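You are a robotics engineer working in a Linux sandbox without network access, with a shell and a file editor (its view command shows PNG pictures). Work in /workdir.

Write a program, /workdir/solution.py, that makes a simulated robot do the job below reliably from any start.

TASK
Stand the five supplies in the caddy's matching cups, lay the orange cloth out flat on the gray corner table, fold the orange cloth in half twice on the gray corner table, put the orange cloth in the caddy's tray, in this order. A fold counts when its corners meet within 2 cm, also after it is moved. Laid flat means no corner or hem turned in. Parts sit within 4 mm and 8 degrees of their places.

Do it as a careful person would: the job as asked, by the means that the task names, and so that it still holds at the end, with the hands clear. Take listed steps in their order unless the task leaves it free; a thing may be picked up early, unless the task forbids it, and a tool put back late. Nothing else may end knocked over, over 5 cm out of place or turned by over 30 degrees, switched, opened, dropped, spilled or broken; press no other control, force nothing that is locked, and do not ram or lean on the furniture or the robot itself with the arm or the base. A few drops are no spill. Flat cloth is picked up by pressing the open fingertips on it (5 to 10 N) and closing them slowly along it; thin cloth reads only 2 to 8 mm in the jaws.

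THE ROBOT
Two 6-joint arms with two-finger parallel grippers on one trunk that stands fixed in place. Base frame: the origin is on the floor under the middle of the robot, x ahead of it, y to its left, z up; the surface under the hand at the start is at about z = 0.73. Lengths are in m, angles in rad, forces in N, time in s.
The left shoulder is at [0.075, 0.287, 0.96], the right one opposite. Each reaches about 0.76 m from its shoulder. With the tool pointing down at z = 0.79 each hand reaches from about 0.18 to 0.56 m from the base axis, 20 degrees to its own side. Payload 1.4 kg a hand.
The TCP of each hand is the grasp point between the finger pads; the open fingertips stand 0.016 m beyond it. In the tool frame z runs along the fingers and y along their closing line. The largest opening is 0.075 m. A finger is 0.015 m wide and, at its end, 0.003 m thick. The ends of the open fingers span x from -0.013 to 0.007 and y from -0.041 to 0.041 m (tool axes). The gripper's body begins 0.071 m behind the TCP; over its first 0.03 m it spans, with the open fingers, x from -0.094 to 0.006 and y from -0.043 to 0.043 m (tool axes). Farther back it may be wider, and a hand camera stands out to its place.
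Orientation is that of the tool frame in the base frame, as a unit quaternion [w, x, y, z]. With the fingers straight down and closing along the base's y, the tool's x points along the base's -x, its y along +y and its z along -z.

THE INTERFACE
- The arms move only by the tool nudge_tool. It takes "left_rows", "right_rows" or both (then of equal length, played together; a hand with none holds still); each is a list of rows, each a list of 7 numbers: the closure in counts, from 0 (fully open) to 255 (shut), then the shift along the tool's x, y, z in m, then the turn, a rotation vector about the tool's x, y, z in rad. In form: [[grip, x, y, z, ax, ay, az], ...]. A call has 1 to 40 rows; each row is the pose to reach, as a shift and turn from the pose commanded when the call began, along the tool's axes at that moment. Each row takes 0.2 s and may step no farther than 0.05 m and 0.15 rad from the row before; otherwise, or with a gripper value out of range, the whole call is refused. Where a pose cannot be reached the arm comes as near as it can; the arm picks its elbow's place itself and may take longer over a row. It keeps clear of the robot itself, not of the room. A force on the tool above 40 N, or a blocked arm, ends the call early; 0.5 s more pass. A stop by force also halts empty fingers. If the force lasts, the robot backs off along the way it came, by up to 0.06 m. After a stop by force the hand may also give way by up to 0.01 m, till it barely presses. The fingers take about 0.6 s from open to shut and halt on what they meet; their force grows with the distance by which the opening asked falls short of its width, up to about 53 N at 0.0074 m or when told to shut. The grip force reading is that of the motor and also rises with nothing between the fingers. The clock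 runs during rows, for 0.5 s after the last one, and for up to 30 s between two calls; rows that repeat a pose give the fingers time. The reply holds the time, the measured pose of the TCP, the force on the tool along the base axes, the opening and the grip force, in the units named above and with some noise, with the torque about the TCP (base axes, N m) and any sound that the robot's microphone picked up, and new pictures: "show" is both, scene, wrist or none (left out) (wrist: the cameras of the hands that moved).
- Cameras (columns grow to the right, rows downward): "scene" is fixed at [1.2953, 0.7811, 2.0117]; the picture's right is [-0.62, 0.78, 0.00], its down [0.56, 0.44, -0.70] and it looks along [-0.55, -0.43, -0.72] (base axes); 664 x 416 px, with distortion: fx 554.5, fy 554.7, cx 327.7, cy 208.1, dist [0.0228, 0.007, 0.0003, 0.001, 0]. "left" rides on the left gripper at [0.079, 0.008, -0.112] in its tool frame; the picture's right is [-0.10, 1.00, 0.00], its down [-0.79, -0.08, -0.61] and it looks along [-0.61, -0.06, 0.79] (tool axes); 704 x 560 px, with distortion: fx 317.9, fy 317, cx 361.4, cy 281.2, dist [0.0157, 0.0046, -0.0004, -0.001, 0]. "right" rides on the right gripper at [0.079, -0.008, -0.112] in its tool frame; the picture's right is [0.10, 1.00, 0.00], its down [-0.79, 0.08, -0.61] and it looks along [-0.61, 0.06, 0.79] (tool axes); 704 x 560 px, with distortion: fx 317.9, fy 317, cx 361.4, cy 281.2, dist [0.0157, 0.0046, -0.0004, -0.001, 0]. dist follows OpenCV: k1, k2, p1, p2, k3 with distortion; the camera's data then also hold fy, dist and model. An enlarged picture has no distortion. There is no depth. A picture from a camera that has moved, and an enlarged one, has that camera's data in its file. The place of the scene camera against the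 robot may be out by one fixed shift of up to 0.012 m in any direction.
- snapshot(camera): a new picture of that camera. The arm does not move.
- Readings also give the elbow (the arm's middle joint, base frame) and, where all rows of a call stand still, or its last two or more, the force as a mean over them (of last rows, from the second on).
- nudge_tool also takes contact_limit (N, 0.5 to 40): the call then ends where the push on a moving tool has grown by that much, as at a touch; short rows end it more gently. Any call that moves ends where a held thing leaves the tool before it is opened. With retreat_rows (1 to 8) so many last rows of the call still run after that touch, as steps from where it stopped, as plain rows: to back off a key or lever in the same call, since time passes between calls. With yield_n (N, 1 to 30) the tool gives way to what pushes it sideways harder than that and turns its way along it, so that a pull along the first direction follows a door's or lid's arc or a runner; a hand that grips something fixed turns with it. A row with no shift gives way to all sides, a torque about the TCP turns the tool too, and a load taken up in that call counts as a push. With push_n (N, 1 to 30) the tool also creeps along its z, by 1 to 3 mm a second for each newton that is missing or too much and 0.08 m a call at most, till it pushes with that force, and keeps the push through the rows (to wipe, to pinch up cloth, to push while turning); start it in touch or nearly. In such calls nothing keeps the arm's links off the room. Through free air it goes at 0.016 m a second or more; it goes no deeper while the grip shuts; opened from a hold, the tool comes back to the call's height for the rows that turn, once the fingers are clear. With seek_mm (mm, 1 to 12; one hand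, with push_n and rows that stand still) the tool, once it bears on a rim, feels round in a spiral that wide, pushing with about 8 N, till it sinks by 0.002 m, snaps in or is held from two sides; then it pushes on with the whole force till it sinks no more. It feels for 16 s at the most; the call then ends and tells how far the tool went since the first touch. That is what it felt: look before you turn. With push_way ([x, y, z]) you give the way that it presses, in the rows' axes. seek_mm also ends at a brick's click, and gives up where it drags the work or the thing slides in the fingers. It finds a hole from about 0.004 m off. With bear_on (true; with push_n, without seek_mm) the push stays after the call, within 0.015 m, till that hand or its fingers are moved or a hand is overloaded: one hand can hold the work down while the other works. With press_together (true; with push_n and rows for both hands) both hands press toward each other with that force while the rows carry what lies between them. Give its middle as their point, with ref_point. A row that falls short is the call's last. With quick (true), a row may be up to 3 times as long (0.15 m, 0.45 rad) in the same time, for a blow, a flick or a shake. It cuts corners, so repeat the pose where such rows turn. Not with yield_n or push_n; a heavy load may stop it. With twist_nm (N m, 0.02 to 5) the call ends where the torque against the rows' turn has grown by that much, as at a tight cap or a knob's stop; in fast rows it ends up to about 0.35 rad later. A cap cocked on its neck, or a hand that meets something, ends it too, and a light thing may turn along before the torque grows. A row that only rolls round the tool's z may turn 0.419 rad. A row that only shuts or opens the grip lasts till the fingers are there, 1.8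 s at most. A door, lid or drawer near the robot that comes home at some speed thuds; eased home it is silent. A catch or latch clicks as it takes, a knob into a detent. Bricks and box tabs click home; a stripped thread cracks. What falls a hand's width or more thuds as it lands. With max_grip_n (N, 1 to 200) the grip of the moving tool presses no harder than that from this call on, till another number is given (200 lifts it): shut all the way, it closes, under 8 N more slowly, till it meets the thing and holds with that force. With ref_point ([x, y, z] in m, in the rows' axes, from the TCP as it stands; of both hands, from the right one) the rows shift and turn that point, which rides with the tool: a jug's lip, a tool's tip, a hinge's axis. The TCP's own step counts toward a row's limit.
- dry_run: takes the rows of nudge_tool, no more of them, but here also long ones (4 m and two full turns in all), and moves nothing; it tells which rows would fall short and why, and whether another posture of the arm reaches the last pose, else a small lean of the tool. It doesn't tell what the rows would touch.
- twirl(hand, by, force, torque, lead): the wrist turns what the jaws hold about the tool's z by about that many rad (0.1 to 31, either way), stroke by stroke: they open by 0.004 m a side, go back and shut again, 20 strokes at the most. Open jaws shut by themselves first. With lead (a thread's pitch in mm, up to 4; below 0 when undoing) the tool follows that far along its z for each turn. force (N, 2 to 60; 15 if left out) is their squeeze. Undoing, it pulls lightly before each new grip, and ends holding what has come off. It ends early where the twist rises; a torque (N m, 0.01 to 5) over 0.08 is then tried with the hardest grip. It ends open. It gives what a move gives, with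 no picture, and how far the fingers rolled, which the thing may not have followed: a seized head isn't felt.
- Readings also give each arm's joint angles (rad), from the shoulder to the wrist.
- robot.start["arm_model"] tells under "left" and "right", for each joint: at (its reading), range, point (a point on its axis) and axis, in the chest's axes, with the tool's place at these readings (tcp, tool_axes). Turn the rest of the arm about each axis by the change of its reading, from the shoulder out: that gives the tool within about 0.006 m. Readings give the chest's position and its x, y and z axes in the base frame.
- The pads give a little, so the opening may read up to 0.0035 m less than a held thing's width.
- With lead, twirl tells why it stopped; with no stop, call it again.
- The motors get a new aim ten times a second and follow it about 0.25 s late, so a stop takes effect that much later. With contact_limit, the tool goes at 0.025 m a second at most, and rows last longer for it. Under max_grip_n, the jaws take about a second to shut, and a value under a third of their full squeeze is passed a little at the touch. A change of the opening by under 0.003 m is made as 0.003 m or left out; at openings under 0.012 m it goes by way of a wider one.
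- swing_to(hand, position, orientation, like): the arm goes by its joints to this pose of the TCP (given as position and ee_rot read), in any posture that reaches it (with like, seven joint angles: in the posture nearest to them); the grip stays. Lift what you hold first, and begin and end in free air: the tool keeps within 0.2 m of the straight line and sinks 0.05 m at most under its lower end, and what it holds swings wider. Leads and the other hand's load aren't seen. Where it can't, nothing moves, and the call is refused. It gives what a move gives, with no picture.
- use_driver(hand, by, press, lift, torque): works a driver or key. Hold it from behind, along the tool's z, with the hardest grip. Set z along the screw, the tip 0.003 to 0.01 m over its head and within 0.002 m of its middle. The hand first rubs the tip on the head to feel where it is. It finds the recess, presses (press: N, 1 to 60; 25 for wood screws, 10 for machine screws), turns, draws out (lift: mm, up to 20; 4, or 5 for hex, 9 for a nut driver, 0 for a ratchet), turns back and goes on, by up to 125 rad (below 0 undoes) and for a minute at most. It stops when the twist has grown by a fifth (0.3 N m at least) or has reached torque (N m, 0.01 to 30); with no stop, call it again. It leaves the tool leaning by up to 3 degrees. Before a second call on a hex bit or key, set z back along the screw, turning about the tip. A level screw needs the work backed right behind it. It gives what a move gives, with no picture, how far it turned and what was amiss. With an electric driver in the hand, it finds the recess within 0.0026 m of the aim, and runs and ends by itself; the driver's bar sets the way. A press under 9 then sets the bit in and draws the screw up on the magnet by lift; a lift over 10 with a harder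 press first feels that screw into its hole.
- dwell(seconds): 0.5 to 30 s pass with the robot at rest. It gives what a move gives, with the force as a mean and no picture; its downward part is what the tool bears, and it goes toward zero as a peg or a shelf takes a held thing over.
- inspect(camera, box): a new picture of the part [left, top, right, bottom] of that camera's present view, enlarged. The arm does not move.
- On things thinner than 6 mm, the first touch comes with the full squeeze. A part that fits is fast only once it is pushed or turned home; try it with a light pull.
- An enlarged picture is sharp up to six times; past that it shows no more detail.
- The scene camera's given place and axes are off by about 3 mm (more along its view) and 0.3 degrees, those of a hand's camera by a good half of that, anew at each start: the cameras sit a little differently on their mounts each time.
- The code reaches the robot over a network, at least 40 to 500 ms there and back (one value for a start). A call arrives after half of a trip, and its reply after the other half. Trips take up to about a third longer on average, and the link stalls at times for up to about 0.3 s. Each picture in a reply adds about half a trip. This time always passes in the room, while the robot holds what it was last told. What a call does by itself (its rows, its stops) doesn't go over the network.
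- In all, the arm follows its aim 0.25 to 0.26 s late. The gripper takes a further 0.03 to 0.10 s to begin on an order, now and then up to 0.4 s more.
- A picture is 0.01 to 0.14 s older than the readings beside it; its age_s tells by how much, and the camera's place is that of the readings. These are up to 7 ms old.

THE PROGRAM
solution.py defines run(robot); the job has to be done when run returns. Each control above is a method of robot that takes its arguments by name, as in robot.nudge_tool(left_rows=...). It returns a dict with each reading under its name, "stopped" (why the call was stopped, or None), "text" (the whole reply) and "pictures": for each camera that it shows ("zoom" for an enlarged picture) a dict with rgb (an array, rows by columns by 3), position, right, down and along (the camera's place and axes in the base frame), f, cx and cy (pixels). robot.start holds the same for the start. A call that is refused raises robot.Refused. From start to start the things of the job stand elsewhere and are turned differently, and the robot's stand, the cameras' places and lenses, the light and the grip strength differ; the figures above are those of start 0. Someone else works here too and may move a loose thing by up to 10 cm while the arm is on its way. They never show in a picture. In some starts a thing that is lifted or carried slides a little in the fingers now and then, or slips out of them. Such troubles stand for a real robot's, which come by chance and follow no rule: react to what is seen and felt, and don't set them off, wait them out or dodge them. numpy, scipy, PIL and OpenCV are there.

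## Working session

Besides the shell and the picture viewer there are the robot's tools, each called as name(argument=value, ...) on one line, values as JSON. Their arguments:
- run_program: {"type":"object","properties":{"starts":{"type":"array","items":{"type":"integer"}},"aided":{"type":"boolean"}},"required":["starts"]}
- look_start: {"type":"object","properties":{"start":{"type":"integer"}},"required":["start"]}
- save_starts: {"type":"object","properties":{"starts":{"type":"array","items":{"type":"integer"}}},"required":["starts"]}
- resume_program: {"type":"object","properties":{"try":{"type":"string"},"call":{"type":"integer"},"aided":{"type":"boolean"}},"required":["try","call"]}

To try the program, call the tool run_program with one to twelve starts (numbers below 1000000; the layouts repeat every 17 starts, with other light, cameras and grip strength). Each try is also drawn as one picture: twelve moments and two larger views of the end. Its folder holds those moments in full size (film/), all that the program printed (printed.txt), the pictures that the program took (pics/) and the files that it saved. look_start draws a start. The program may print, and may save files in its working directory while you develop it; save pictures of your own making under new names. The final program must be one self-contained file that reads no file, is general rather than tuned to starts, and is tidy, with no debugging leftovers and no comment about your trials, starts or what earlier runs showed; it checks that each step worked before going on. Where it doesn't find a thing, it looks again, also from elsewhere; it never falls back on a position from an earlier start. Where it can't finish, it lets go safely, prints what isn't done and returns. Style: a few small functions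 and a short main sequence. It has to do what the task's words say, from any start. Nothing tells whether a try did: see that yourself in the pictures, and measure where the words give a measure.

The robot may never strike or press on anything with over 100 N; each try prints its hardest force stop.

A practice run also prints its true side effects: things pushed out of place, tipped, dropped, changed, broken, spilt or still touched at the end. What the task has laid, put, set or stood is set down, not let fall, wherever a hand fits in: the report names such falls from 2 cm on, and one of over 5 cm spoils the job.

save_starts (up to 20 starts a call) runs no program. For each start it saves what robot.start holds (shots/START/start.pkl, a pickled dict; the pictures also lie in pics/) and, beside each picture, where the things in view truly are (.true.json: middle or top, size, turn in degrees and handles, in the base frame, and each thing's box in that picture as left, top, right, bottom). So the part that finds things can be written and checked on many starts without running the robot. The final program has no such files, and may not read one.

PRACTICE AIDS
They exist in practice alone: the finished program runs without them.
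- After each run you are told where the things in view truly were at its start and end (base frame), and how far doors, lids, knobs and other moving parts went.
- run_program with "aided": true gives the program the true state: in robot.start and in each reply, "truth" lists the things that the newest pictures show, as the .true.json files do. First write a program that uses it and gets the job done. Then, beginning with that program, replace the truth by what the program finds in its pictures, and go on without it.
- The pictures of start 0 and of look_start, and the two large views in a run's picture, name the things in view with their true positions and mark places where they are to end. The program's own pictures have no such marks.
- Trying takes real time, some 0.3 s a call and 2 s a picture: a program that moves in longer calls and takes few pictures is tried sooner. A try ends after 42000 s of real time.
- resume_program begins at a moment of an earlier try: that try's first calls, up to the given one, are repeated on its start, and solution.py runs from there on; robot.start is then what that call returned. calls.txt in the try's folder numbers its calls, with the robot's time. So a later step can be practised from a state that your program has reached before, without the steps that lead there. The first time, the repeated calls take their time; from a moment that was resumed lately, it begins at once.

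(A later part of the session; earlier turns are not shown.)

```bash
cd /workdir; cat src/a_base.py
```

```text
"""Stands five supplies in a caddy's cups, lays a cloth flat, folds it twice and puts it in the caddy's tray.

Everything is found with the hand cameras. The caddy doubles as the calibration target of both arms.
A pose is a pair (position, axes as the columns of a matrix) in the base frame.
"""
import contextlib
import copy
import itertools

import cv2
import numpy as np
from scipy.linalg import block_diag
from scipy.ndimage import gaussian_filter1d, map_coordinates
from scipy.optimize import least_squares
from scipy.spatial import ConvexHull
from scipy.spatial.transform import Rotation

TABLE = .73
TRANSIT = TABLE + .2
UP = np.array([0., 0., 1.])
FULL_OPENING = .075
FINGERTIP = .016
CAMERA = np.array([.079, 0, -.112])
HUES = dict(red=(2, 14, .3), yellow=(52, 12, .4), green=(125, 38, .15),  # hue, spread, least saturation
            teal=(186, 17, .2), blue=(218, 16, .3), purple=(266, 24, .25))


class Failed(Exception):
    """A step did not work."""


# ---------------------------------------------------------------- geometry

def turn(vector):
    return Rotation.from_rotvec(vector).as_matrix()


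def turn_of(matrix):
    return Rotation.from_matrix(matrix).as_rotvec()


def norm(v):
    return np.linalg.norm(v, axis=-1)


def unit(v):
    return v / (norm(v)[..., None] + 1e-12)


def way(heading):
    return np.array([np.cos(heading), np.sin(heading), 0.])


def heading_of(v):
    return np.arctan2(v[1], v[0])


def level(point, z):
    return np.array([point[0], point[1], z])


def hand_axes(heading, tilt=0.):
    """Tool axes with the fingers down, leaning toward `heading` by `tilt`, and the camera behind them."""
    return turn(heading * UP) @ np.diag([-1., 1., -1.]) @ turn([0, -tilt, 0])


def frame_of(axis, side):
    """Axes with z along `axis` and y as near to `side` as can be."""
    x = unit(np.cross(side, axis))
    return np.transpose([x, np.cross(unit(axis), x), unit(axis)])


def raised(pose, by):
    return pose[0] + by * UP, pose[1]


def twisted(pose, twist):
    return pose[0] + twist[:3], turn(twist[3:]) @ pose[1]


def between(a, b, share):
    return a[0] + share * (b[0] - a[0]), a[1] @ turn(share * turn_of(a[1].T @ b[1]))


def apart(a, b):
    """How far two poses differ, a turn of 1 rad counting as 6 cm."""
    return norm(a[0] - b[0]) + .06 * norm(turn_of(a[1].T @ b[1]))


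def lever(point, pivot):
    """Maps a small shift and turn about `pivot` to the twist that it gives at `point`."""
    return np.block([[np.eye(3), np.cross(point - pivot, np.eye(3))], [np.zeros((3, 3)), np.eye(3)]])


def cross_entropy(score, mean, cov, floor, rounds, count=600):
    """Maximises score(samples, round) by refitting a Gaussian to its best samples."""
    rng = np.random.default_rng(0)
    for step in range(rounds):
        samples = rng.multivariate_normal(mean, cov, count)
        best = samples[np.argsort(-score(samples, step))[:count // 25]]
        mean, cov = best.mean(0), 1.5 * np.cov(best.T) + np.diag(np.square(floor))
    return mean


# ---------------------------------------------------------------- the robot

def box(x, y, z):
    return np.array(list(itertools.product(x, y, z)))


def hand_parts(opening):
    """The corners of the hand's convex parts in the tool frame: fingertips, finger roots, plate, motors and camera."""
    knuckle = box((-.035, .007), (0, .008), [-.012])
    tip = np.r_[box((-.013, .005), (0, .003), [FINGERTIP]), knuckle]
    root = np.r_[knuckle, box((-.098, .007), (0, .025), (-.05, -.06))]
    return [(part + [0, opening / 2, 0]) * [1, side, 1] for part in (tip, root) for side in (1, -1)] + [
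        box((-.098, .007), (-.045, .045), (-.061, -.1)), box((-.11, .02), (-.065, .065), (-.13, -.22)),
        np.r_[CAMERA + box((-.012, .012), (-.02, .02), (-.012, .012)), box([0], (-.02, .02), (-.085, -.125))]]


class Arm:
    """One arm: its kinematics, its latest readings and how far these are from the truth."""
    JOINTS = [0, 1, 3, 4, 5, 6]
    MASSES = np.array([1.4, 1., .45, .4, .7])
    SAG = np.array([0, .4, .4, 8, 13, 0]) * 1e-3
    STIFFNESS = np.array([80, 80, 80, 20, 10, 10])
    BACKLASH = np.array([1.7, .4, 0, .3, .5, .8]) * 1e-3

    def __init__(self, side, start, errors):
        model, chest = start['arm_model'][side], np.array(start['chest position'])
        self.side, self.errors = side, errors
        self.zero, self.limits, points, axes = (np.array(model[k])[self.JOINTS] for k in ('at', 'range', 'point', 'axis'))
        self.points, self.axes = points + chest, unit(axes)
        self.tool = model['tcp'] + chest, Rotation.from_matrix(np.transpose(model['tool_axes'])).as_matrix()
        self.limits[2, 0] = .38  # keeps the elbow from straightening
        self.shoulder, self.opening = self.points[0], FULL_OPENING
        self.q, self.last_way = self.zero, np.zeros(6)
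        self.read(start)

    def read(self, reply):
        q = np.array(reply[self.side + '_joint angles'])[self.JOINTS]
        self.last_way = np.where(abs(q - self.q) > .002, np.sign(q - self.q), self.last_way)
        self.q, self.width, self.push = q, reply[self.side + '_width'], reply[self.side + '_wrist_force'][2]
        w, *xyz = reply[self.side + '_ee_rot']
        self.reading = np.array(reply[self.side + '_position']), Rotation.from_quat([*xyz, w]).as_matrix()

    def chain(self, q):
        """The tool's pose, and a point on and the direction of each joint's axis."""
        axes, shift, points, lines = np.eye(3), np.zeros(3), [], []
        for line, point, angle in zip(self.axes, self.points, q - self.zero):
            points.append(axes @ point + shift)
            lines.append(axes @ line)
            axes = axes @ cv2.Rodrigues(line * angle)[0]
            shift = points[-1] - axes @ point
        return (axes @ self.tool[0] + shift, axes @ self.tool[1]), np.array(points), np.array(lines)

    def solve(self, pose, q=None, margin=.07):
        """Joint angles that reach the pose (near q, if that is given), or None."""
        if q is None:
            swing = heading_of(pose[0] - self.shoulder) - heading_of(self.tool[0] - self.shoulder)
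            q = np.r_[self.zero[0] + swing * self.axes[0, 2], .6, 1.4, 1., self.zero[4], 0]
        for _ in range(25):
            (p, axes), points, lines = self.chain(q)
            miss = np.r_[pose[0] - p, cv2.Rodrigues(pose[1] @ axes.T)[0].ravel()]
            if abs(miss).max() < 5e-4:
                return q
            jacobian = np.c_[np.cross(lines, p - points), lines]
            step = np.linalg.solve(jacobian @ jacobian.T + 2e-4 * np.eye(6), jacobian @ miss)
            q = np.clip(q + step * min(1, .6 / abs(step).max()), self.limits[:, 0] + margin, self.limits[:, 1] - margin)
        return None

    def reaches(self, pose, margin=.1):
        """Whether the tool can truly be brought to the pose, with the joints so far from their ends."""
        q = self.solve(pose, margin=0)
        return q is not None and self.solve(twisted(pose, -self.error_at(q)), q, margin) is not None

    def leaned(self, pose):
        """The pose with the fingers swung outward just enough to be in reach."""
        axis = np.cross(way(heading_of(pose[0] - self.shoulder)), UP)
        options = ((pose[0], turn(angle * axis) @ pose[1]) for angle in np.arange(0, 1, .1))
        return next((option for option in options if self.reaches(option, .12)), pose)

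    def route(self, pose, height):
        """Poses that lead straight up to `height`, across as the joints would go, and straight down to the pose."""
        ends = [[self.leaned((level(p, max(p[2], z)), axes)) for z in (min(p[2] + .04, height), height)] for p, axes in (self.pose, pose)]
        a, b = (self.solve(end[1], margin=0) for end in ends)
        across = [] if a is None or b is None else [self.chain(a + share * (b - a))[0] for share in (.25, .5, .75)]
        stops = ends[0] + [self.leaned((level(p, max(p[2], height)), axes)) for p, axes in across] + ends[1][::-1] + [pose]
        return [b for a, b in zip([self.pose] + stops, stops) if apart(a, b) > .001] or [pose]

    def reading_after(self, turns):
        """What the reading will be once the joints have turned by so much."""
        (p, axes), (q, turned) = self.chain(self.q)[0], self.chain(self.q + turns)[0]
        return self.reading[0] + q - p, turned @ axes.T @ self.reading[1]

    def straining(self, force):
        """The reading to aim for so that the soft joints push on what the fingertips touch with this force."""
        (p, axes), points, lines = self.chain(self.q)
        return self.reading_after(np.cross(lines, p + FINGERTIP * axes[:, 2] - points) @ force / self.STIFFNESS)

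    def steering(self, point, shift):
        """The reading that shifts a point riding with the hand: by the wrist alone if only x and y are given,
        and never by the elbow, which moves in jerks."""
        _, points, lines = self.chain(self.q)
        used = [0, 0, 0, 1, 1, 0] if len(shift) == 2 else [1, 1, 0, 1, 0, 0]
        return self.reading_after(shift @ np.linalg.pinv(np.cross(lines, point - points)[:, :len(shift)] * np.c_[used]))

    def shapes(self):
        p, axes = self.pose
        return [p + part @ axes.T for part in hand_parts(self.width)]

    def error_model(self, q):
        """The twist from read to true pose is known + gain @ errors (joint offsets, then the arm's seat)."""
        (p, axes), points, lines = self.chain(q)
        jacobian = np.c_[np.cross(lines, p - points), lines].T
        centres = np.array([points[1:3].mean(0), points[2:4].mean(0), points[4], points[5], p + axes @ [-.03, 0, -.09]])
        load = [(np.cross(centres[max(j - 1, 0):] - points[j], -9.81 * UP) @ lines[j]) @ self.MASSES[max(j - 1, 0):]
                for j in range(6)]
        return jacobian @ (self.SAG * load - self.BACKLASH * self.last_way), np.c_[jacobian, lever(p, self.shoulder)]

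    def error_at(self, q):
        known, gain = self.error_model(q)
        return known + gain @ self.errors

    @property
    def pose(self):
        return twisted(self.reading, self.error_at(self.q))

    def readings_for(self, poses):
        """What the readings will be when the tool truly is at these poses."""
        q, result = self.q, []
        for pose in poses:
            solved = self.solve(twisted(pose, -self.error_at(q)), q, 0)
            q = q if solved is None else solved
            result.append(twisted(pose, -self.error_at(q)))
        return result

    def rows(self, readings, opening=None):
        """The rows that lead through these readings while the fingers go evenly to the opening."""
        (p, axes), rows, spin = self.reading, [], np.zeros(3)
        openings = np.linspace(self.opening, self.opening if opening is None else opening, len(readings) + 1)[1:]
        for (position, turned), self.opening in zip(readings, openings):
            short = turn_of(axes.T @ turned)
            spin = min(short, short - 2 * np.pi * unit(short), key=lambda v: norm(v - spin))
            rows.append(np.r_[255 * np.clip(1 - self.opening / FULL_OPENING, 0, 1), (position - p) @ axes, spin].tolist())
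        return rows


class Rig:
    """Both arms and one Kalman filter for the caddy's place (x, y, yaw) and the arms' errors."""
    ARM_SPREAD = [.012, .012, .012, .04, .04, .045, .015, .01, .006, .012, .018, .012]

    def __init__(self, robot):
        self.robot, self.supplies, self.soft = robot, new_supplies(), np.zeros((0, 3))
        self.state = np.zeros(27)
        self.cov = np.diag(np.r_[.02, .02, .1, self.ARM_SPREAD, self.ARM_SPREAD]) ** 2
        self.slots = dict(left=slice(3, 15), right=slice(15, 27))
        self.left, self.right = self.arms = [Arm(side, robot.start, self.state[slot]) for side, slot in self.slots.items()]
        for arm in self.arms:  # the tool's position, unlike its axes, is read to some millimetres
            self.update(self.gain(arm, arm.error_model(arm.q)[1])[:3], np.zeros(3), np.eye(3) * .006 ** 2)

    def gain(self, arm, part):
        whole = np.zeros((6, 27))
        whole[:, self.slots[arm.side]] = part
        return whole

    def update(self, gain, surprise, noise):
        blend = self.cov @ gain.T @ np.linalg.inv(gain @ self.cov @ gain.T + noise)
        self.state += blend @ surprise
        self.cov -= blend @ gain @ self.cov
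        return gain @ blend @ surprise

    @property
    def caddy(self):
        return level(self.state, TABLE), turn(self.state[2] * UP)

    def play(self, tracks, opening=None, **options):
        """One call that takes each arm through its list of readings."""
        reply = self.robot.nudge_tool(**{arm.side + '_rows': arm.rows(track, opening) for arm, track in tracks.items()}, **options)
        for arm in self.arms:
            arm.read(reply)
        return reply

    def move(self, paths, step=.035, **options):
        """Takes each arm through its list of poses, all in step. Returns why that was cut short, or None."""
        marks = {arm: [arm.reading] + arm.readings_for(poses) for arm, poses in paths.items()}
        tracks = {arm: [] for arm in paths}
        for legs in zip(*(zip(m, m[1:]) for m in marks.values())):
            count = 1 + int(max(max(norm(b[0] - a[0]) / step, norm(turn_of(a[1].T @ b[1])) / .12) for a, b in legs))
            for arm, (a, b) in zip(paths, legs):
                tracks[arm] += [between(a, b, (k + 1) / count) for k in range(count)]
        for first in range(0, len(tracks[arm]), 26):
            part = {arm: track[first:first + 26] for arm, track in tracks.items()}
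            stopped = self.play(part, **options)['stopped']
            if stopped or any(norm(arm.reading[0] - track[-1][0]) > .03 for arm, track in part.items()):
                return stopped or 'fell short'

    def allows(self, paths):
        """Whether the robot would follow the paths without coming too near to itself."""
        rows = {arm.side + '_rows': arm.rows(arm.readings_for(poses)) for arm, poses in paths.items()}
        try:
            return 'fall short' not in self.robot.dry_run(**rows)['text']
        except self.robot.Refused:
            return False

    def settle(self, targets, within=.002, tries=4):
        """Repeats small moves till the soft arms have truly arrived."""
        for _ in range(tries):
            off = {arm: [pose] for arm, pose in targets.items() if apart(arm.pose, pose) > within}
            if off:
                self.move(off, step=.02)

    def press(self, arms, force):
        """Bears down with so many newtons more; with None, takes off whatever push the arms now have."""
        aims = {arm: arm.straining(UP * (max(arm.push, 0) if force is None else -force)) for arm in arms}
        return self.play({arm: [between(arm.reading, aims[arm], k / 4) for k in (1, 2, 3, 4)] for arm in arms})

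    def set_fingers(self, arms, opening, rows=1, **options):
        return self.play({arm: [arm.reading] * rows for arm in arms}, opening, **options)

    def look(self, arm):
        return View(arm, self.play({arm: [arm.reading]}, show='wrist')['pictures'][arm.side])


class View:
    """A hand camera's picture, undistorted, with the hand's pose and a mask of what the hand leaves free."""

    def __init__(self, arm, picture):
        self.arm, self.reading, self.error = arm, arm.reading, arm.error_model(arm.q)
        self.correction = np.zeros(6)
        p, axes = arm.reading
        self.mount = (picture['position'] - p) @ axes, axes.T @ np.transpose([picture[k] for k in ('right', 'down', 'along')])
        self.lens = np.array([[picture['f'], 0, picture['cx'] - .5],
                              [0, picture.get('fy', picture['f']), picture['cy'] - .5], [0, 0, 1]])
        self.rgb, self.whole = (cv2.undistort(image, self.lens, np.array(picture.get('dist', [0.] * 5)))
                               for image in (picture['rgb'], np.ones(picture['rgb'].shape[:2], np.uint8)))
        self.hand = [self.pixels(part) for part in hand_parts(arm.width)[:5]]
        self.free, self.maps = self.without([]).free, {}

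    def without(self, shapes, hand=True):
        """The same view with these convex sets of points masked out, and its own hand too unless told otherwise."""
        view, free = copy.copy(self), self.whole.copy()
        ahead = self.pose[1] @ self.mount[1][:, 2]
        for pixels in hand * self.hand + [self.project(points) for points in shapes if ((points - self.eye) @ ahead).min() > .02]:
            cv2.fillConvexPoly(free, cv2.convexHull(pixels.round().astype(np.int32)), 0)
        view.free, view.maps = cv2.erode(free, np.ones((5, 5), np.uint8), borderValue=0), {}
        return view

    @property
    def pose(self):
        return twisted(self.reading, self.error[0] + self.error[1] @ self.arm.errors + self.correction)

    @property
    def eye(self):
        p, axes = self.pose
        return p + axes @ self.mount[0]

    def pixels(self, local):
        seen = (local - self.mount[0]) @ self.mount[1] @ self.lens.T
        return seen[..., :2] / np.maximum(seen[..., 2:], .01)

    def project(self, points):
        p, axes = self.pose
        return self.pixels((points - p) @ axes)

    def ground(self, pixels, z=TABLE):
        """Where the pixels' rays meet the level plane at height z."""
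        rays = np.c_[pixels, np.ones(len(pixels))] @ (self.pose[1] @ self.mount[1] @ np.linalg.inv(self.lens)).T
        return self.eye + rays * (z - self.eye[2]) / np.minimum(rays[:, 2:], -.05)

    def colour(self, name):
        """How surely each pixel has the named colour, from 0 to 1."""
        if name not in self.maps:
            smooth = cv2.GaussianBlur(self.rgb, (0, 0), .7).astype(np.float32) / 255
            h, s, v = cv2.split(cv2.cvtColor(smooth, cv2.COLOR_RGB2HSV))
            if name == 'white':
                pale = v * (1 - 1.5 * s)
                share = np.clip(2.5 * pale / np.median(pale[(s < .25) & (v > .25)]) - 2.6, 0, 1)
            elif name == 'orange':  # its saturation, with the table taken as neutral gray
                h, s, v = cv2.split(cv2.cvtColor(smooth / np.median(smooth[(s < .25) & (v > .25)], 0), cv2.COLOR_RGB2HSV))
                share = s * (abs(h - 27) < 13) * (v > .65)
            else:
                hue, spread, saturation = HUES[name]
                share = np.exp(-(((h - hue + 180) % 360 - 180) / spread) ** 4)
                share *= np.clip((s - saturation) / .2, 0, 1) * np.clip(v / .08 - .5, 0, 1)
            self.maps[name] = share
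        return self.maps[name] * self.free

    def layers(self, name, blur):
        """Red, green, blue and the share of the named colour or of a white label on it, blurred."""
        if (name, blur) not in self.maps:
            share = self.colour(name)
            share = np.maximum(share, .8 * self.colour('white') * cv2.dilate(share, np.ones((41, 41), np.uint8)))
            self.maps[name, blur] = cv2.GaussianBlur(np.float32(np.dstack([self.rgb, share])), (0, 0), .8 * blur)
        return self.maps[name, blur]


def sample(image, pixels):
    return map_coordinates(image, np.moveaxis(pixels[..., ::-1], -1, 0), order=1)


def plane(z, cell, low=(.1, -.9), high=(.9, .75)):
    """A grid of points on a level plane; its rows run along x."""
    x, y = np.meshgrid(np.arange(low[0], high[0], cell), np.arange(low[1], high[1], cell), indexing='ij')
    return np.stack([x, y, np.full_like(x, z)], -1)


def look_at(point, heading, tilt, distance, lead=.28):
    """The pose from which the point is seen `lead` rad ahead of the fingers' direction."""
    axes = hand_axes(heading, tilt)
    return point - axes @ (CAMERA + distance * np.array([-np.sin(lead), 0, np.cos(lead)])), axes


# ---------------------------------------------------------------- the caddy

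CUPS = dict(blue=(.0915, .0125), red=(.057, .010), yellow=(.012, .023), purple=(-.0375, .0145), white=(-.084, .020))
CUP_ROW, RIM, FLOOR = .102, .024, .004
PLATE, TRAY_END = (.107, .135), .065
CONTRAST = dict(green=(-.5, 1, -.5), blue=(0, -.7, 1), red=(1, -1, 0), yellow=(1, 0, -.3),
                purple=(.5, -.7, .7), white=(.5, 0, .5))


def caddy_outline(eye):
    """Points, tangents and colours of the caddy's silhouette and cup rims seen from `eye`, all in its own frame."""
    (x, y), found = PLATE, []
    corners = np.array([(-x, -y, 0), (x, -y, 0), (x, TRAY_END, 0), (x, y, 0), (-x, y, 0), (-x, TRAY_END, 0), (-x, -y, 0)])
    for a, b, height in zip(corners, corners[1:], (RIM, RIM, FLOOR, FLOOR, FLOOR, RIM)):
        along = unit(b - a)
        facing = (eye - a) @ np.cross(along, UP) > 0
        for point in a + np.arange(.015, norm(b - a) - .01, .008)[:, None] * along:
            if not (facing and point[1] == -y and abs(point[0]) < .07):  # the label breaks this edge
                found.append((point + UP * (.0015 if facing else height - .0005), along, 'green'))
    for name, (x, radius) in CUPS.items():
        for out in map(way, np.arange(20) * np.pi / 10):
            found.append(([x, CUP_ROW, RIM - .0005] + out * (radius + .0011), np.cross(UP, out), name))
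    return map(np.array, zip(*found))


def search_caddy(view):
    """The caddy's rough x, y and yaw by matching its plan against the view, and how well that matches."""
    cell = .005
    grid = plane(TABLE + .015, cell)
    pixels = view.project(grid)
    layers = [2 * view.colour('green') - view.free, sum(view.colour(name) for name in CUPS if name != 'white')]
    seen = np.float32([sample(layer, pixels) for layer in layers])
    patch, results = plane(0, cell, (-.2, -.2), (.2025, .2025)), []
    for yaw in np.arange(-np.pi, np.pi, .07):
        x, y, _ = np.moveaxis(patch @ turn(yaw * UP), -1, 0)
        outside = np.maximum(abs(x) - PLATE[0], abs(y) - PLATE[1])
        cups = np.any([np.hypot(x - at, y - CUP_ROW) < radius + .008 for at, radius in CUPS.values()], 0)
        plan = np.float32([(outside < 0) * ~cups * 1. - (outside > 0) * (outside < .025), 3. * cups])
        match = sum(cv2.filter2D(a, -1, b, borderType=cv2.BORDER_CONSTANT) for a, b in zip(seen, plan))
        results.append((match.max() / (outside < 0).sum(), *grid.reshape(-1, 3)[match.argmax(), :2], yaw))
    return max(results)


def fit_caddy(view, caddy, cov):
    """The twist of the hand that lays the caddy's outline on the picture, and its covariance; or None."""
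    origin, axes = caddy
    p, hand = view.pose
    points, tangents, names = caddy_outline((view.eye - origin) @ axes)
    points, tangents, edge = points @ axes.T + origin, tangents @ axes.T, names == 'green'

    def seen(places, twists):
        return view.pixels((places - p - twists[..., None, :3]) @ turn(twists[..., 3:]) @ hand)

    across = .006 * np.cross(tangents[edge], UP)

    def overlap(twists, step):
        blur = lambda image: cv2.GaussianBlur(image, (0, 0), max(6 - step, 1.5))
        green = blur(view.colour('green') - .5 * view.free)
        total = (sample(green, seen(points[edge] - across, twists)) - sample(green, seen(points[edge] + across, twists))).sum(1)
        for name in CUPS:
            total += sample(blur(view.colour(name)), seen(points[names == name], twists)).sum(1) * (.6 if name == 'white' else 2)
        return total - .5 * (twists @ np.linalg.inv(cov) * twists).sum(1)

    twist = cross_entropy(overlap, np.zeros(6), cov, [.0007] * 3 + [.002] * 3, 8)
    weights, prior = np.array([CONTRAST[name] for name in names]), np.linalg.cholesky(np.linalg.inv(4 * cov)).T
    for reach in 6, 4, 3, 2.5:
        at = seen(points, twist)
        along = unit(seen(points + 1e-4 * tangents, twist) - at)
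        targets, normals, ok = trace(view, at, along, reach, weights, ~edge)

        def misses(x):
            return ((seen(points, x) - targets) * normals).sum(1)[ok]

        fit = least_squares(lambda x: np.r_[misses(x), .5 * prior @ x], twist, loss='cauchy', f_scale=max(.4, reach / 8), x_scale=.01)
        twist = fit.x
    good = abs(misses(twist)) < 1.2
    visible = sample(view.free, at) > .9
    if good.sum() < max(30, .45 * visible.sum()) or (~edge[ok] & good).sum() < .17 * (visible & ~edge).sum() - 4:
        return None
    return twist, .6 ** 2 * np.linalg.inv(fit.jac.T @ fit.jac)


def trace(view, at, along, reach, weights=None, ridge=None):
    """Looks across each point of an outline for any edge nearby, or for a falling edge or a ridge of weighted colours."""
    normals = along[:, ::-1] * [-1, 1]
    offsets = np.arange(-reach - 4, reach + 4.01, .125)
    line = at[:, None] + normals[:, None] * offsets[:, None]
    image = view.rgb.astype(np.float32)
    values = sum(cv2.remap(image, np.float32(line + k * along[:, None]), None, cv2.INTER_CUBIC) for k in (-1, 0, 1)) / 3
    slope, bend = 8 * gaussian_filter1d(values, 7, 1, 1), 64 * gaussian_filter1d(values, 10, 1, 2)
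    strength = norm(slope) if weights is None else -(np.where(ridge[:, None, None], bend, slope) * weights[:, None]).sum(2)
    strength = strength[:, 32:-32]
    best = strength.argmax(1)
    ok = (strength.max(1) > 3) & (best > 0) & (best < strength.shape[1] - 1) & (sample(view.free, line).min(1) > 0)
    return at + normals * offsets[32 + best, None], normals, ok


def sight_caddy(rig, views, in_front=()):
    """Refines the filter and the views' own poses by the caddy in them, searching the first anew if that has moved."""
    noise = np.diag([.001] * 3 + [.0025] * 3) ** 2
    place, cov = rig.state[:3], rig.cov.copy()
    in_front = [*in_front, *(s.surface(s.in_cup(rig.caddy)) for s in rig.supplies if s.done)]
    for anew in (False, True) if place.any() else (True,):
        if anew:
            match, *place = search_caddy(views[0])
            if match < .3:
                return False
            cov[:3], cov[:, :3] = 0, 0
            cov[:3, :3] = np.diag([.012, .012, .07]) ** 2
        origin, sightings = level(place, TABLE), []
        for view in views:
            gain = rig.gain(view.arm, view.error[1])
            gain[:, :3] = -lever(view.pose[0], origin)[:, [0, 1, 5]]
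            expected = gain @ cov @ gain.T + noise
            clear = view.without(in_front + [shape for other in rig.arms if other is not view.arm for shape in other.shapes()])
            fit = fit_caddy(clear, (origin, turn(place[2] * UP)), expected + 4 * noise)
            if fit and (anew or fit[0] @ np.linalg.solve(expected + fit[1], fit[0]) < 40):
                sightings.append((view, gain, fit[0], noise + fit[1]))
        if sightings:
            seen, gains, twists, noises = zip(*sightings)
            rig.state[:3], rig.cov = place, cov
            explained = rig.update(np.concatenate(gains), np.concatenate(twists), block_diag(*noises))
            for view, correction in zip(seen, twists - explained.reshape(-1, 6)):
                view.correction = correction
            return True
    return False


def visit(rig, arm, poses):
    """Takes the arm to the first of the poses that it can reach; tells whether there was one."""
    for pose in poses:
        path = arm.reaches(pose, .07) and {arm: arm.route(pose, TRANSIT)}
        if path and rig.allows(path):
            rig.move(path, step=.045)
            return True
    return False


def park(rig, *arms):
    """Raises the hands and takes them to their own sides."""
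    homes = {arm: (np.array([.28, 1.4 * arm.shoulder[1], 1.02]), hand_axes(0)) for arm in arms}
    rig.move({arm: [arm.leaned((level(arm.pose[0], max(arm.pose[0][2], .96)), arm.pose[1])), homes[arm]] for arm in arms}, step=.045)


def calibrate(rig, arm):
    """Views the caddy from several sides, till its place and this arm's errors are known."""
    sightings = 0
    for swing, tilt, shift in (0, .2, 0), (.9, .15, .15), (-.9, .15, -.15), (0, .6, .3), (.5, .45, -.3), (-.5, .45, 0), (0, 0, 0):
        point = rig.caddy[0] if rig.state[:3].any() else np.array([.42, -.18 + shift, TABLE])
        heading = heading_of(point - arm.shoulder)
        if visit(rig, arm, (look_at(point, heading + swing * less, tilt + more, .37)
                            for less in (1, .6) for more in (0, .2, -.2, -.4, .4))):
            sightings += sight_caddy(rig, [rig.look(arm)])
        if sightings == 4:
            return
    if sightings < 2:
        raise Failed('the caddy was not found')
```

```bash
cd /workdir; cat src/e_see.py src/f_cloth.py
```

```text
# ---------------------------------------------------------------- seeing the cloth

CLOTH_CELL = .002


def orange_at(view, points):
    """Whether the view shows cloth at the points; it looks paler the more aslant it is seen."""
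    return sample(view.colour('orange'), view.project(points)) > .1 + .45 * unit(view.eye - points)[..., 2]


class Outline:
    """The cloth as the views show it from above. Its corners go round from the near right one to the near left one."""

    def __init__(self, views, z=TABLE + .002):
        grid = plane(z, CLOTH_CELL, (.1, -.45), (.9, .8))
        seen = sum(sample(view.free, view.project(grid)) for view in views)
        orange = sum(orange_at(view, grid) * 1. for view in views) > .49 * np.maximum(seen, 1)
        _, labels, stats, _ = cv2.connectedComponentsWithStats(cv2.erode(np.uint8(orange), np.ones((5, 5))))
        mask = orange & (cv2.dilate(np.uint8(labels == 1 + np.argmax(np.r_[stats[1:, 4], 0])), np.ones((9, 9))) > 0)
        self.points, self.area = grid[mask], mask.sum() * CLOTH_CELL ** 2
        self.whole = self.area > .003 and (seen[cv2.dilate(np.uint8(mask), np.ones((5, 5))) > 0] > 0).all()
        if self.area > .003:
            middle, _, angle = cv2.minAreaRect(np.float32(self.points[:, :2]))
            self.middle, self.yaw = level(middle, z), np.radians((angle + 45) % 90 - 45)
            self.corners = np.array([self.points[np.argmax(self.points @ way(self.yaw + k * np.pi / 4))] for k in (-3, -1, 1, 3)])
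            depth = cv2.distanceTransform(np.uint8(mask), cv2.DIST_L2, 5) * CLOTH_CELL
            self.inner = grid[depth > min(.045, .7 * depth.max())]
            self.sides = norm(np.roll(self.corners, -1, 0) - self.corners)


def see_cloth(rig, point):
    """Looks down at the cloth with the left hand, from more places if need be, till all its outline has been seen."""
    arm, views = rig.left, []
    arm.opening = 0
    for swing, shift in (-.9, 0), (.3, 0), (-.6, -.15), (0, .1), (-1.2, 0), (0, -.3):
        aim = level(point, TABLE) + [0, shift, 0]
        heading = heading_of(aim - arm.shoulder)
        if visit(rig, arm, (look_at(aim, heading + swing * less, tilt, distance, .42)
                            for distance in (.45, .4) for less in (1, .6) for tilt in (.1, .3, -.1, .5, .7))):
            views.append(rig.look(arm))
            cloth = Outline(views)
            if cloth.whole:
                return cloth
            if cloth.area > .003:
                point = cloth.points.mean(0) - [0, shift, 0]
    raise Failed('the cloth was not found')


def corner_in(view, near, outward):
    """The cloth's corner that points `outward` near the given point, as this view shows it; or None."""
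    grid = level(near, 0) + plane(TABLE + .003, .001, (-.05, -.05), (.05, .05))
    points = grid[cv2.morphologyEx(np.uint8(orange_at(view, grid)), cv2.MORPH_OPEN, np.ones((3, 3))) > 0]
    if len(points) < 100:
        return None
    corner = points[np.argsort(points @ outward)[-4:]].mean(0)
    clear = sample(view.free, view.project(corner + .002 * outward)[None])[0] and abs(corner - near)[:2].max() < .047
    return corner if clear else None


# ---------------------------------------------------------------- handling the cloth

SIDE = .302
INSET = .012
FACING = .6


def fingertip(pose):
    return pose[0] + pose[1] @ [np.clip(-.05 * pose[1][2, 0] - .004, -.013, .005), 0, FINGERTIP]


def tip_at(point, axes, height=0.):
    """The pose that has the fingertips so far above this point of the table."""
    return level(point, TABLE + height) - fingertip((0, axes)), axes


def stance(room, arm, point, heading, tilt, height=0., twist=.45):
    """The pose with the fingertips over the point that is clear and in reach, with as little more twist and tilt as may be."""
    options = itertools.product(np.arange(-8, 9) * .15, np.arange(0, .86 + 1.5 * height - tilt, .07))
    for swing, more in sorted(options, key=lambda option: abs(option[0]) + .8 * option[1]):
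        pose = tip_at(point, hand_axes(heading + swing, tilt + more), height)
        x, _, z = pose[0] + pose[1] @ CAMERA
        if abs(swing) < twist + .01 and (x > .205 or z > .9) and room.gap(pose) > .008:
            if arm.reaches(raised(pose, .01)):
                return pose
    raise Failed('the cloth is out of reach')


def slide_path(rig, cloth, middle, yaw):
    """The left hand's poses that drag the cloth to this place, from a spot where friction also turns it aright."""
    arm, room, shift, spin = rig.left, Room(rig, FULL_OPENING), level(middle - cloth.middle, 0), yaw - cloth.yaw
    pull, offsets = turn(-spin / 2 * UP) @ unit(shift), cloth.inner - cloth.middle
    aside = np.clip(norm(cloth.points - cloth.middle).mean() ** 2 * spin / norm(shift), -.1, .1)
    for less, lead in (1, .07), (1, 0), (.6, 0), (.3, -.05), (0, .1):
        offset = offsets[np.argmin(abs(offsets @ np.cross(pull, UP) - less * aside) + .3 * abs(offsets @ pull - lead))]
        heading, path = heading_of(cloth.middle + offset + shift / 2 - arm.shoulder) - spin / 2, []
        with contextlib.suppress(Failed):
            for share in np.linspace(0, 1.05, 5):
                chord = share * np.sinc(share * spin / 2 / np.pi) / np.sinc(spin / 2 / np.pi) * turn((share - 1) * spin / 2 * UP) @ shift
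                path.append(stance(room, arm, cloth.middle + chord + turn(share * spin * UP) @ offset, heading + share * spin, 0))
            return path
    raise Failed('the cloth is out of reach')


def slide(rig, cloth, middle, yaw):
    """Drags the cloth to this place under the left hand's open fingertips."""
    arm, path = rig.left, slide_path(rig, cloth, middle, yaw)
    arm.opening = FULL_OPENING
    rig.move({arm: arm.route(raised(path[0], .02), TABLE + .12)})
    rig.settle({arm: raised(path[0], .006)}, .004, 2)
    rig.move({arm: path[:1]}, step=.004)
    pressing = dict(push_n=5, push_way=(-UP @ arm.pose[1]).tolist())
    rig.play({arm: [arm.reading] * 4}, **pressing)
    rig.move({arm: [raised(pose, fingertip(arm.pose)[2] - TABLE) for pose in path[1:]]}, step=.012, **pressing)
    rig.move({arm: [raised(arm.pose, .03), arm.leaned(raised(arm.pose, .1))]}, step=.02)


class Hold:
    """Hands on a line across the cloth: in line if there is room for that, else leaning toward each other."""

    def __init__(self, rig, arms, spots, heading):
        self.rig, self.arms, self.room = rig, arms, Room(rig, .04)
        self.spots, self.heading, self.span = spots, heading, norm(spots[-1] - spots[0])
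        self.styles = ((0, 0),) if len(arms) == 1 else ((0, .3), (0, .1)) if self.span > .2 else ((0, FACING), (np.pi, FACING))

    def poses(self, points, heading, height, twist):
        return [stance(self.room, arm, point, heading + back, tilt, height, twist)
                for arm, point, (back, tilt) in zip(self.arms, points, self.styles)]

    def carrying(self, middle, heading, height):
        half = max(self.span / 2 - .002, 0) * way(heading)
        return self.poses((middle - half, middle + half), heading, height, 1.2)

    def move(self, stops, **options):
        return self.rig.move(dict(zip(self.arms, map(list, zip(*stops)))), **options)

    def approach(self):
        """Brings the open hands near the spots, drawn back along the fingers."""
        self.axes = [axes for _, axes in self.poses(self.spots, self.heading, 0, .45)]
        for arm in self.arms:
            arm.opening = .04
        near = [spot - .08 * axes[:, 2] for spot, axes in zip(self.spots, self.axes)]
        self.move([self.poses(near, self.heading, height, 1.2) for height in (.19, .07)], step=.04)

    def edges(self, lengths):
        """For each hand, the corners that it sees at these distances before and behind its spot."""
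        ahead, found = way(self.heading - np.pi / 2), []
        for arm, spot, out in zip(self.arms, self.spots, (-way(self.heading), way(self.heading))):
            view = self.rig.look(arm)
            found.append([corner_in(view, spot + INSET * out + length * ahead, unit(out + np.sign(length) * ahead)) for length in lengths])
        return found

    def pinch(self, opening, force):
        """Presses the open fingertips on the spots, closes them slowly and lifts a little."""
        rig = self.rig
        above = lambda height: [tip_at(spot, axes, height) for spot, axes in zip(self.spots, self.axes)]
        for arm in self.arms:
            arm.opening = opening
        self.move([above(.025), above(.012)], step=.02)
        rig.settle(dict(zip(self.arms, above(.009))), .0025, 4)
        self.move([above(0)], step=.004)
        rig.press(self.arms, force)
        rig.set_fingers(self.arms, 0, int(opening / .005), max_grip_n=200)
        rig.set_fingers(self.arms, 0, 2)
        rig.press(self.arms, -force)
        self.move([[tip_at(fingertip(arm.pose), axes, .03) for arm, axes in zip(self.arms, self.axes)]], step=.012)

    def lay(self, end, heading, onward, run_up, floor=0., length=.147):
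        """Lifts the cloth till it hangs and trails it down, toward `onward`, so that the hands come to rest round `end`."""
        middle, start, hang = np.mean(self.spots, 0), end - (length + run_up) * onward, length + .033 + 5 * floor
        stops = [self.carrying(middle, self.heading, height) for height in (hang / 2, hang)]
        stops += [self.carrying(middle + share * (start - middle), self.heading + share * (heading - self.heading), hang)
                  for share in (.25, .5, .75, 1, 1)]
        down = [self.carrying(end - share * length * onward, heading, floor + .008 + share * (length - .02)) for share in (1, .57, .14, 0)]
        self.move(stops, step=.025)
        self.move(down, step=.015)
        self.rig.settle(dict(zip(self.arms, self.carrying(end, heading, floor + .005))), .004, 1)

    def release(self, shift):
        self.rig.set_fingers(self.arms, .025, 4)
        poses = [(arm.pose[0] + shift, arm.pose[1]) for arm in self.arms]
        self.move([[arm.leaned(raised(pose, up)) for arm, pose in zip(self.arms, poses)] for up in (.004, .08)], step=.015)


def caddy_left(rig):
    origin, axes = rig.caddy
    return (origin + box((-PLATE[0], PLATE[0]), (-PLATE[1], PLATE[1]), [0]) @ axes.T)[:, 1].max()
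```

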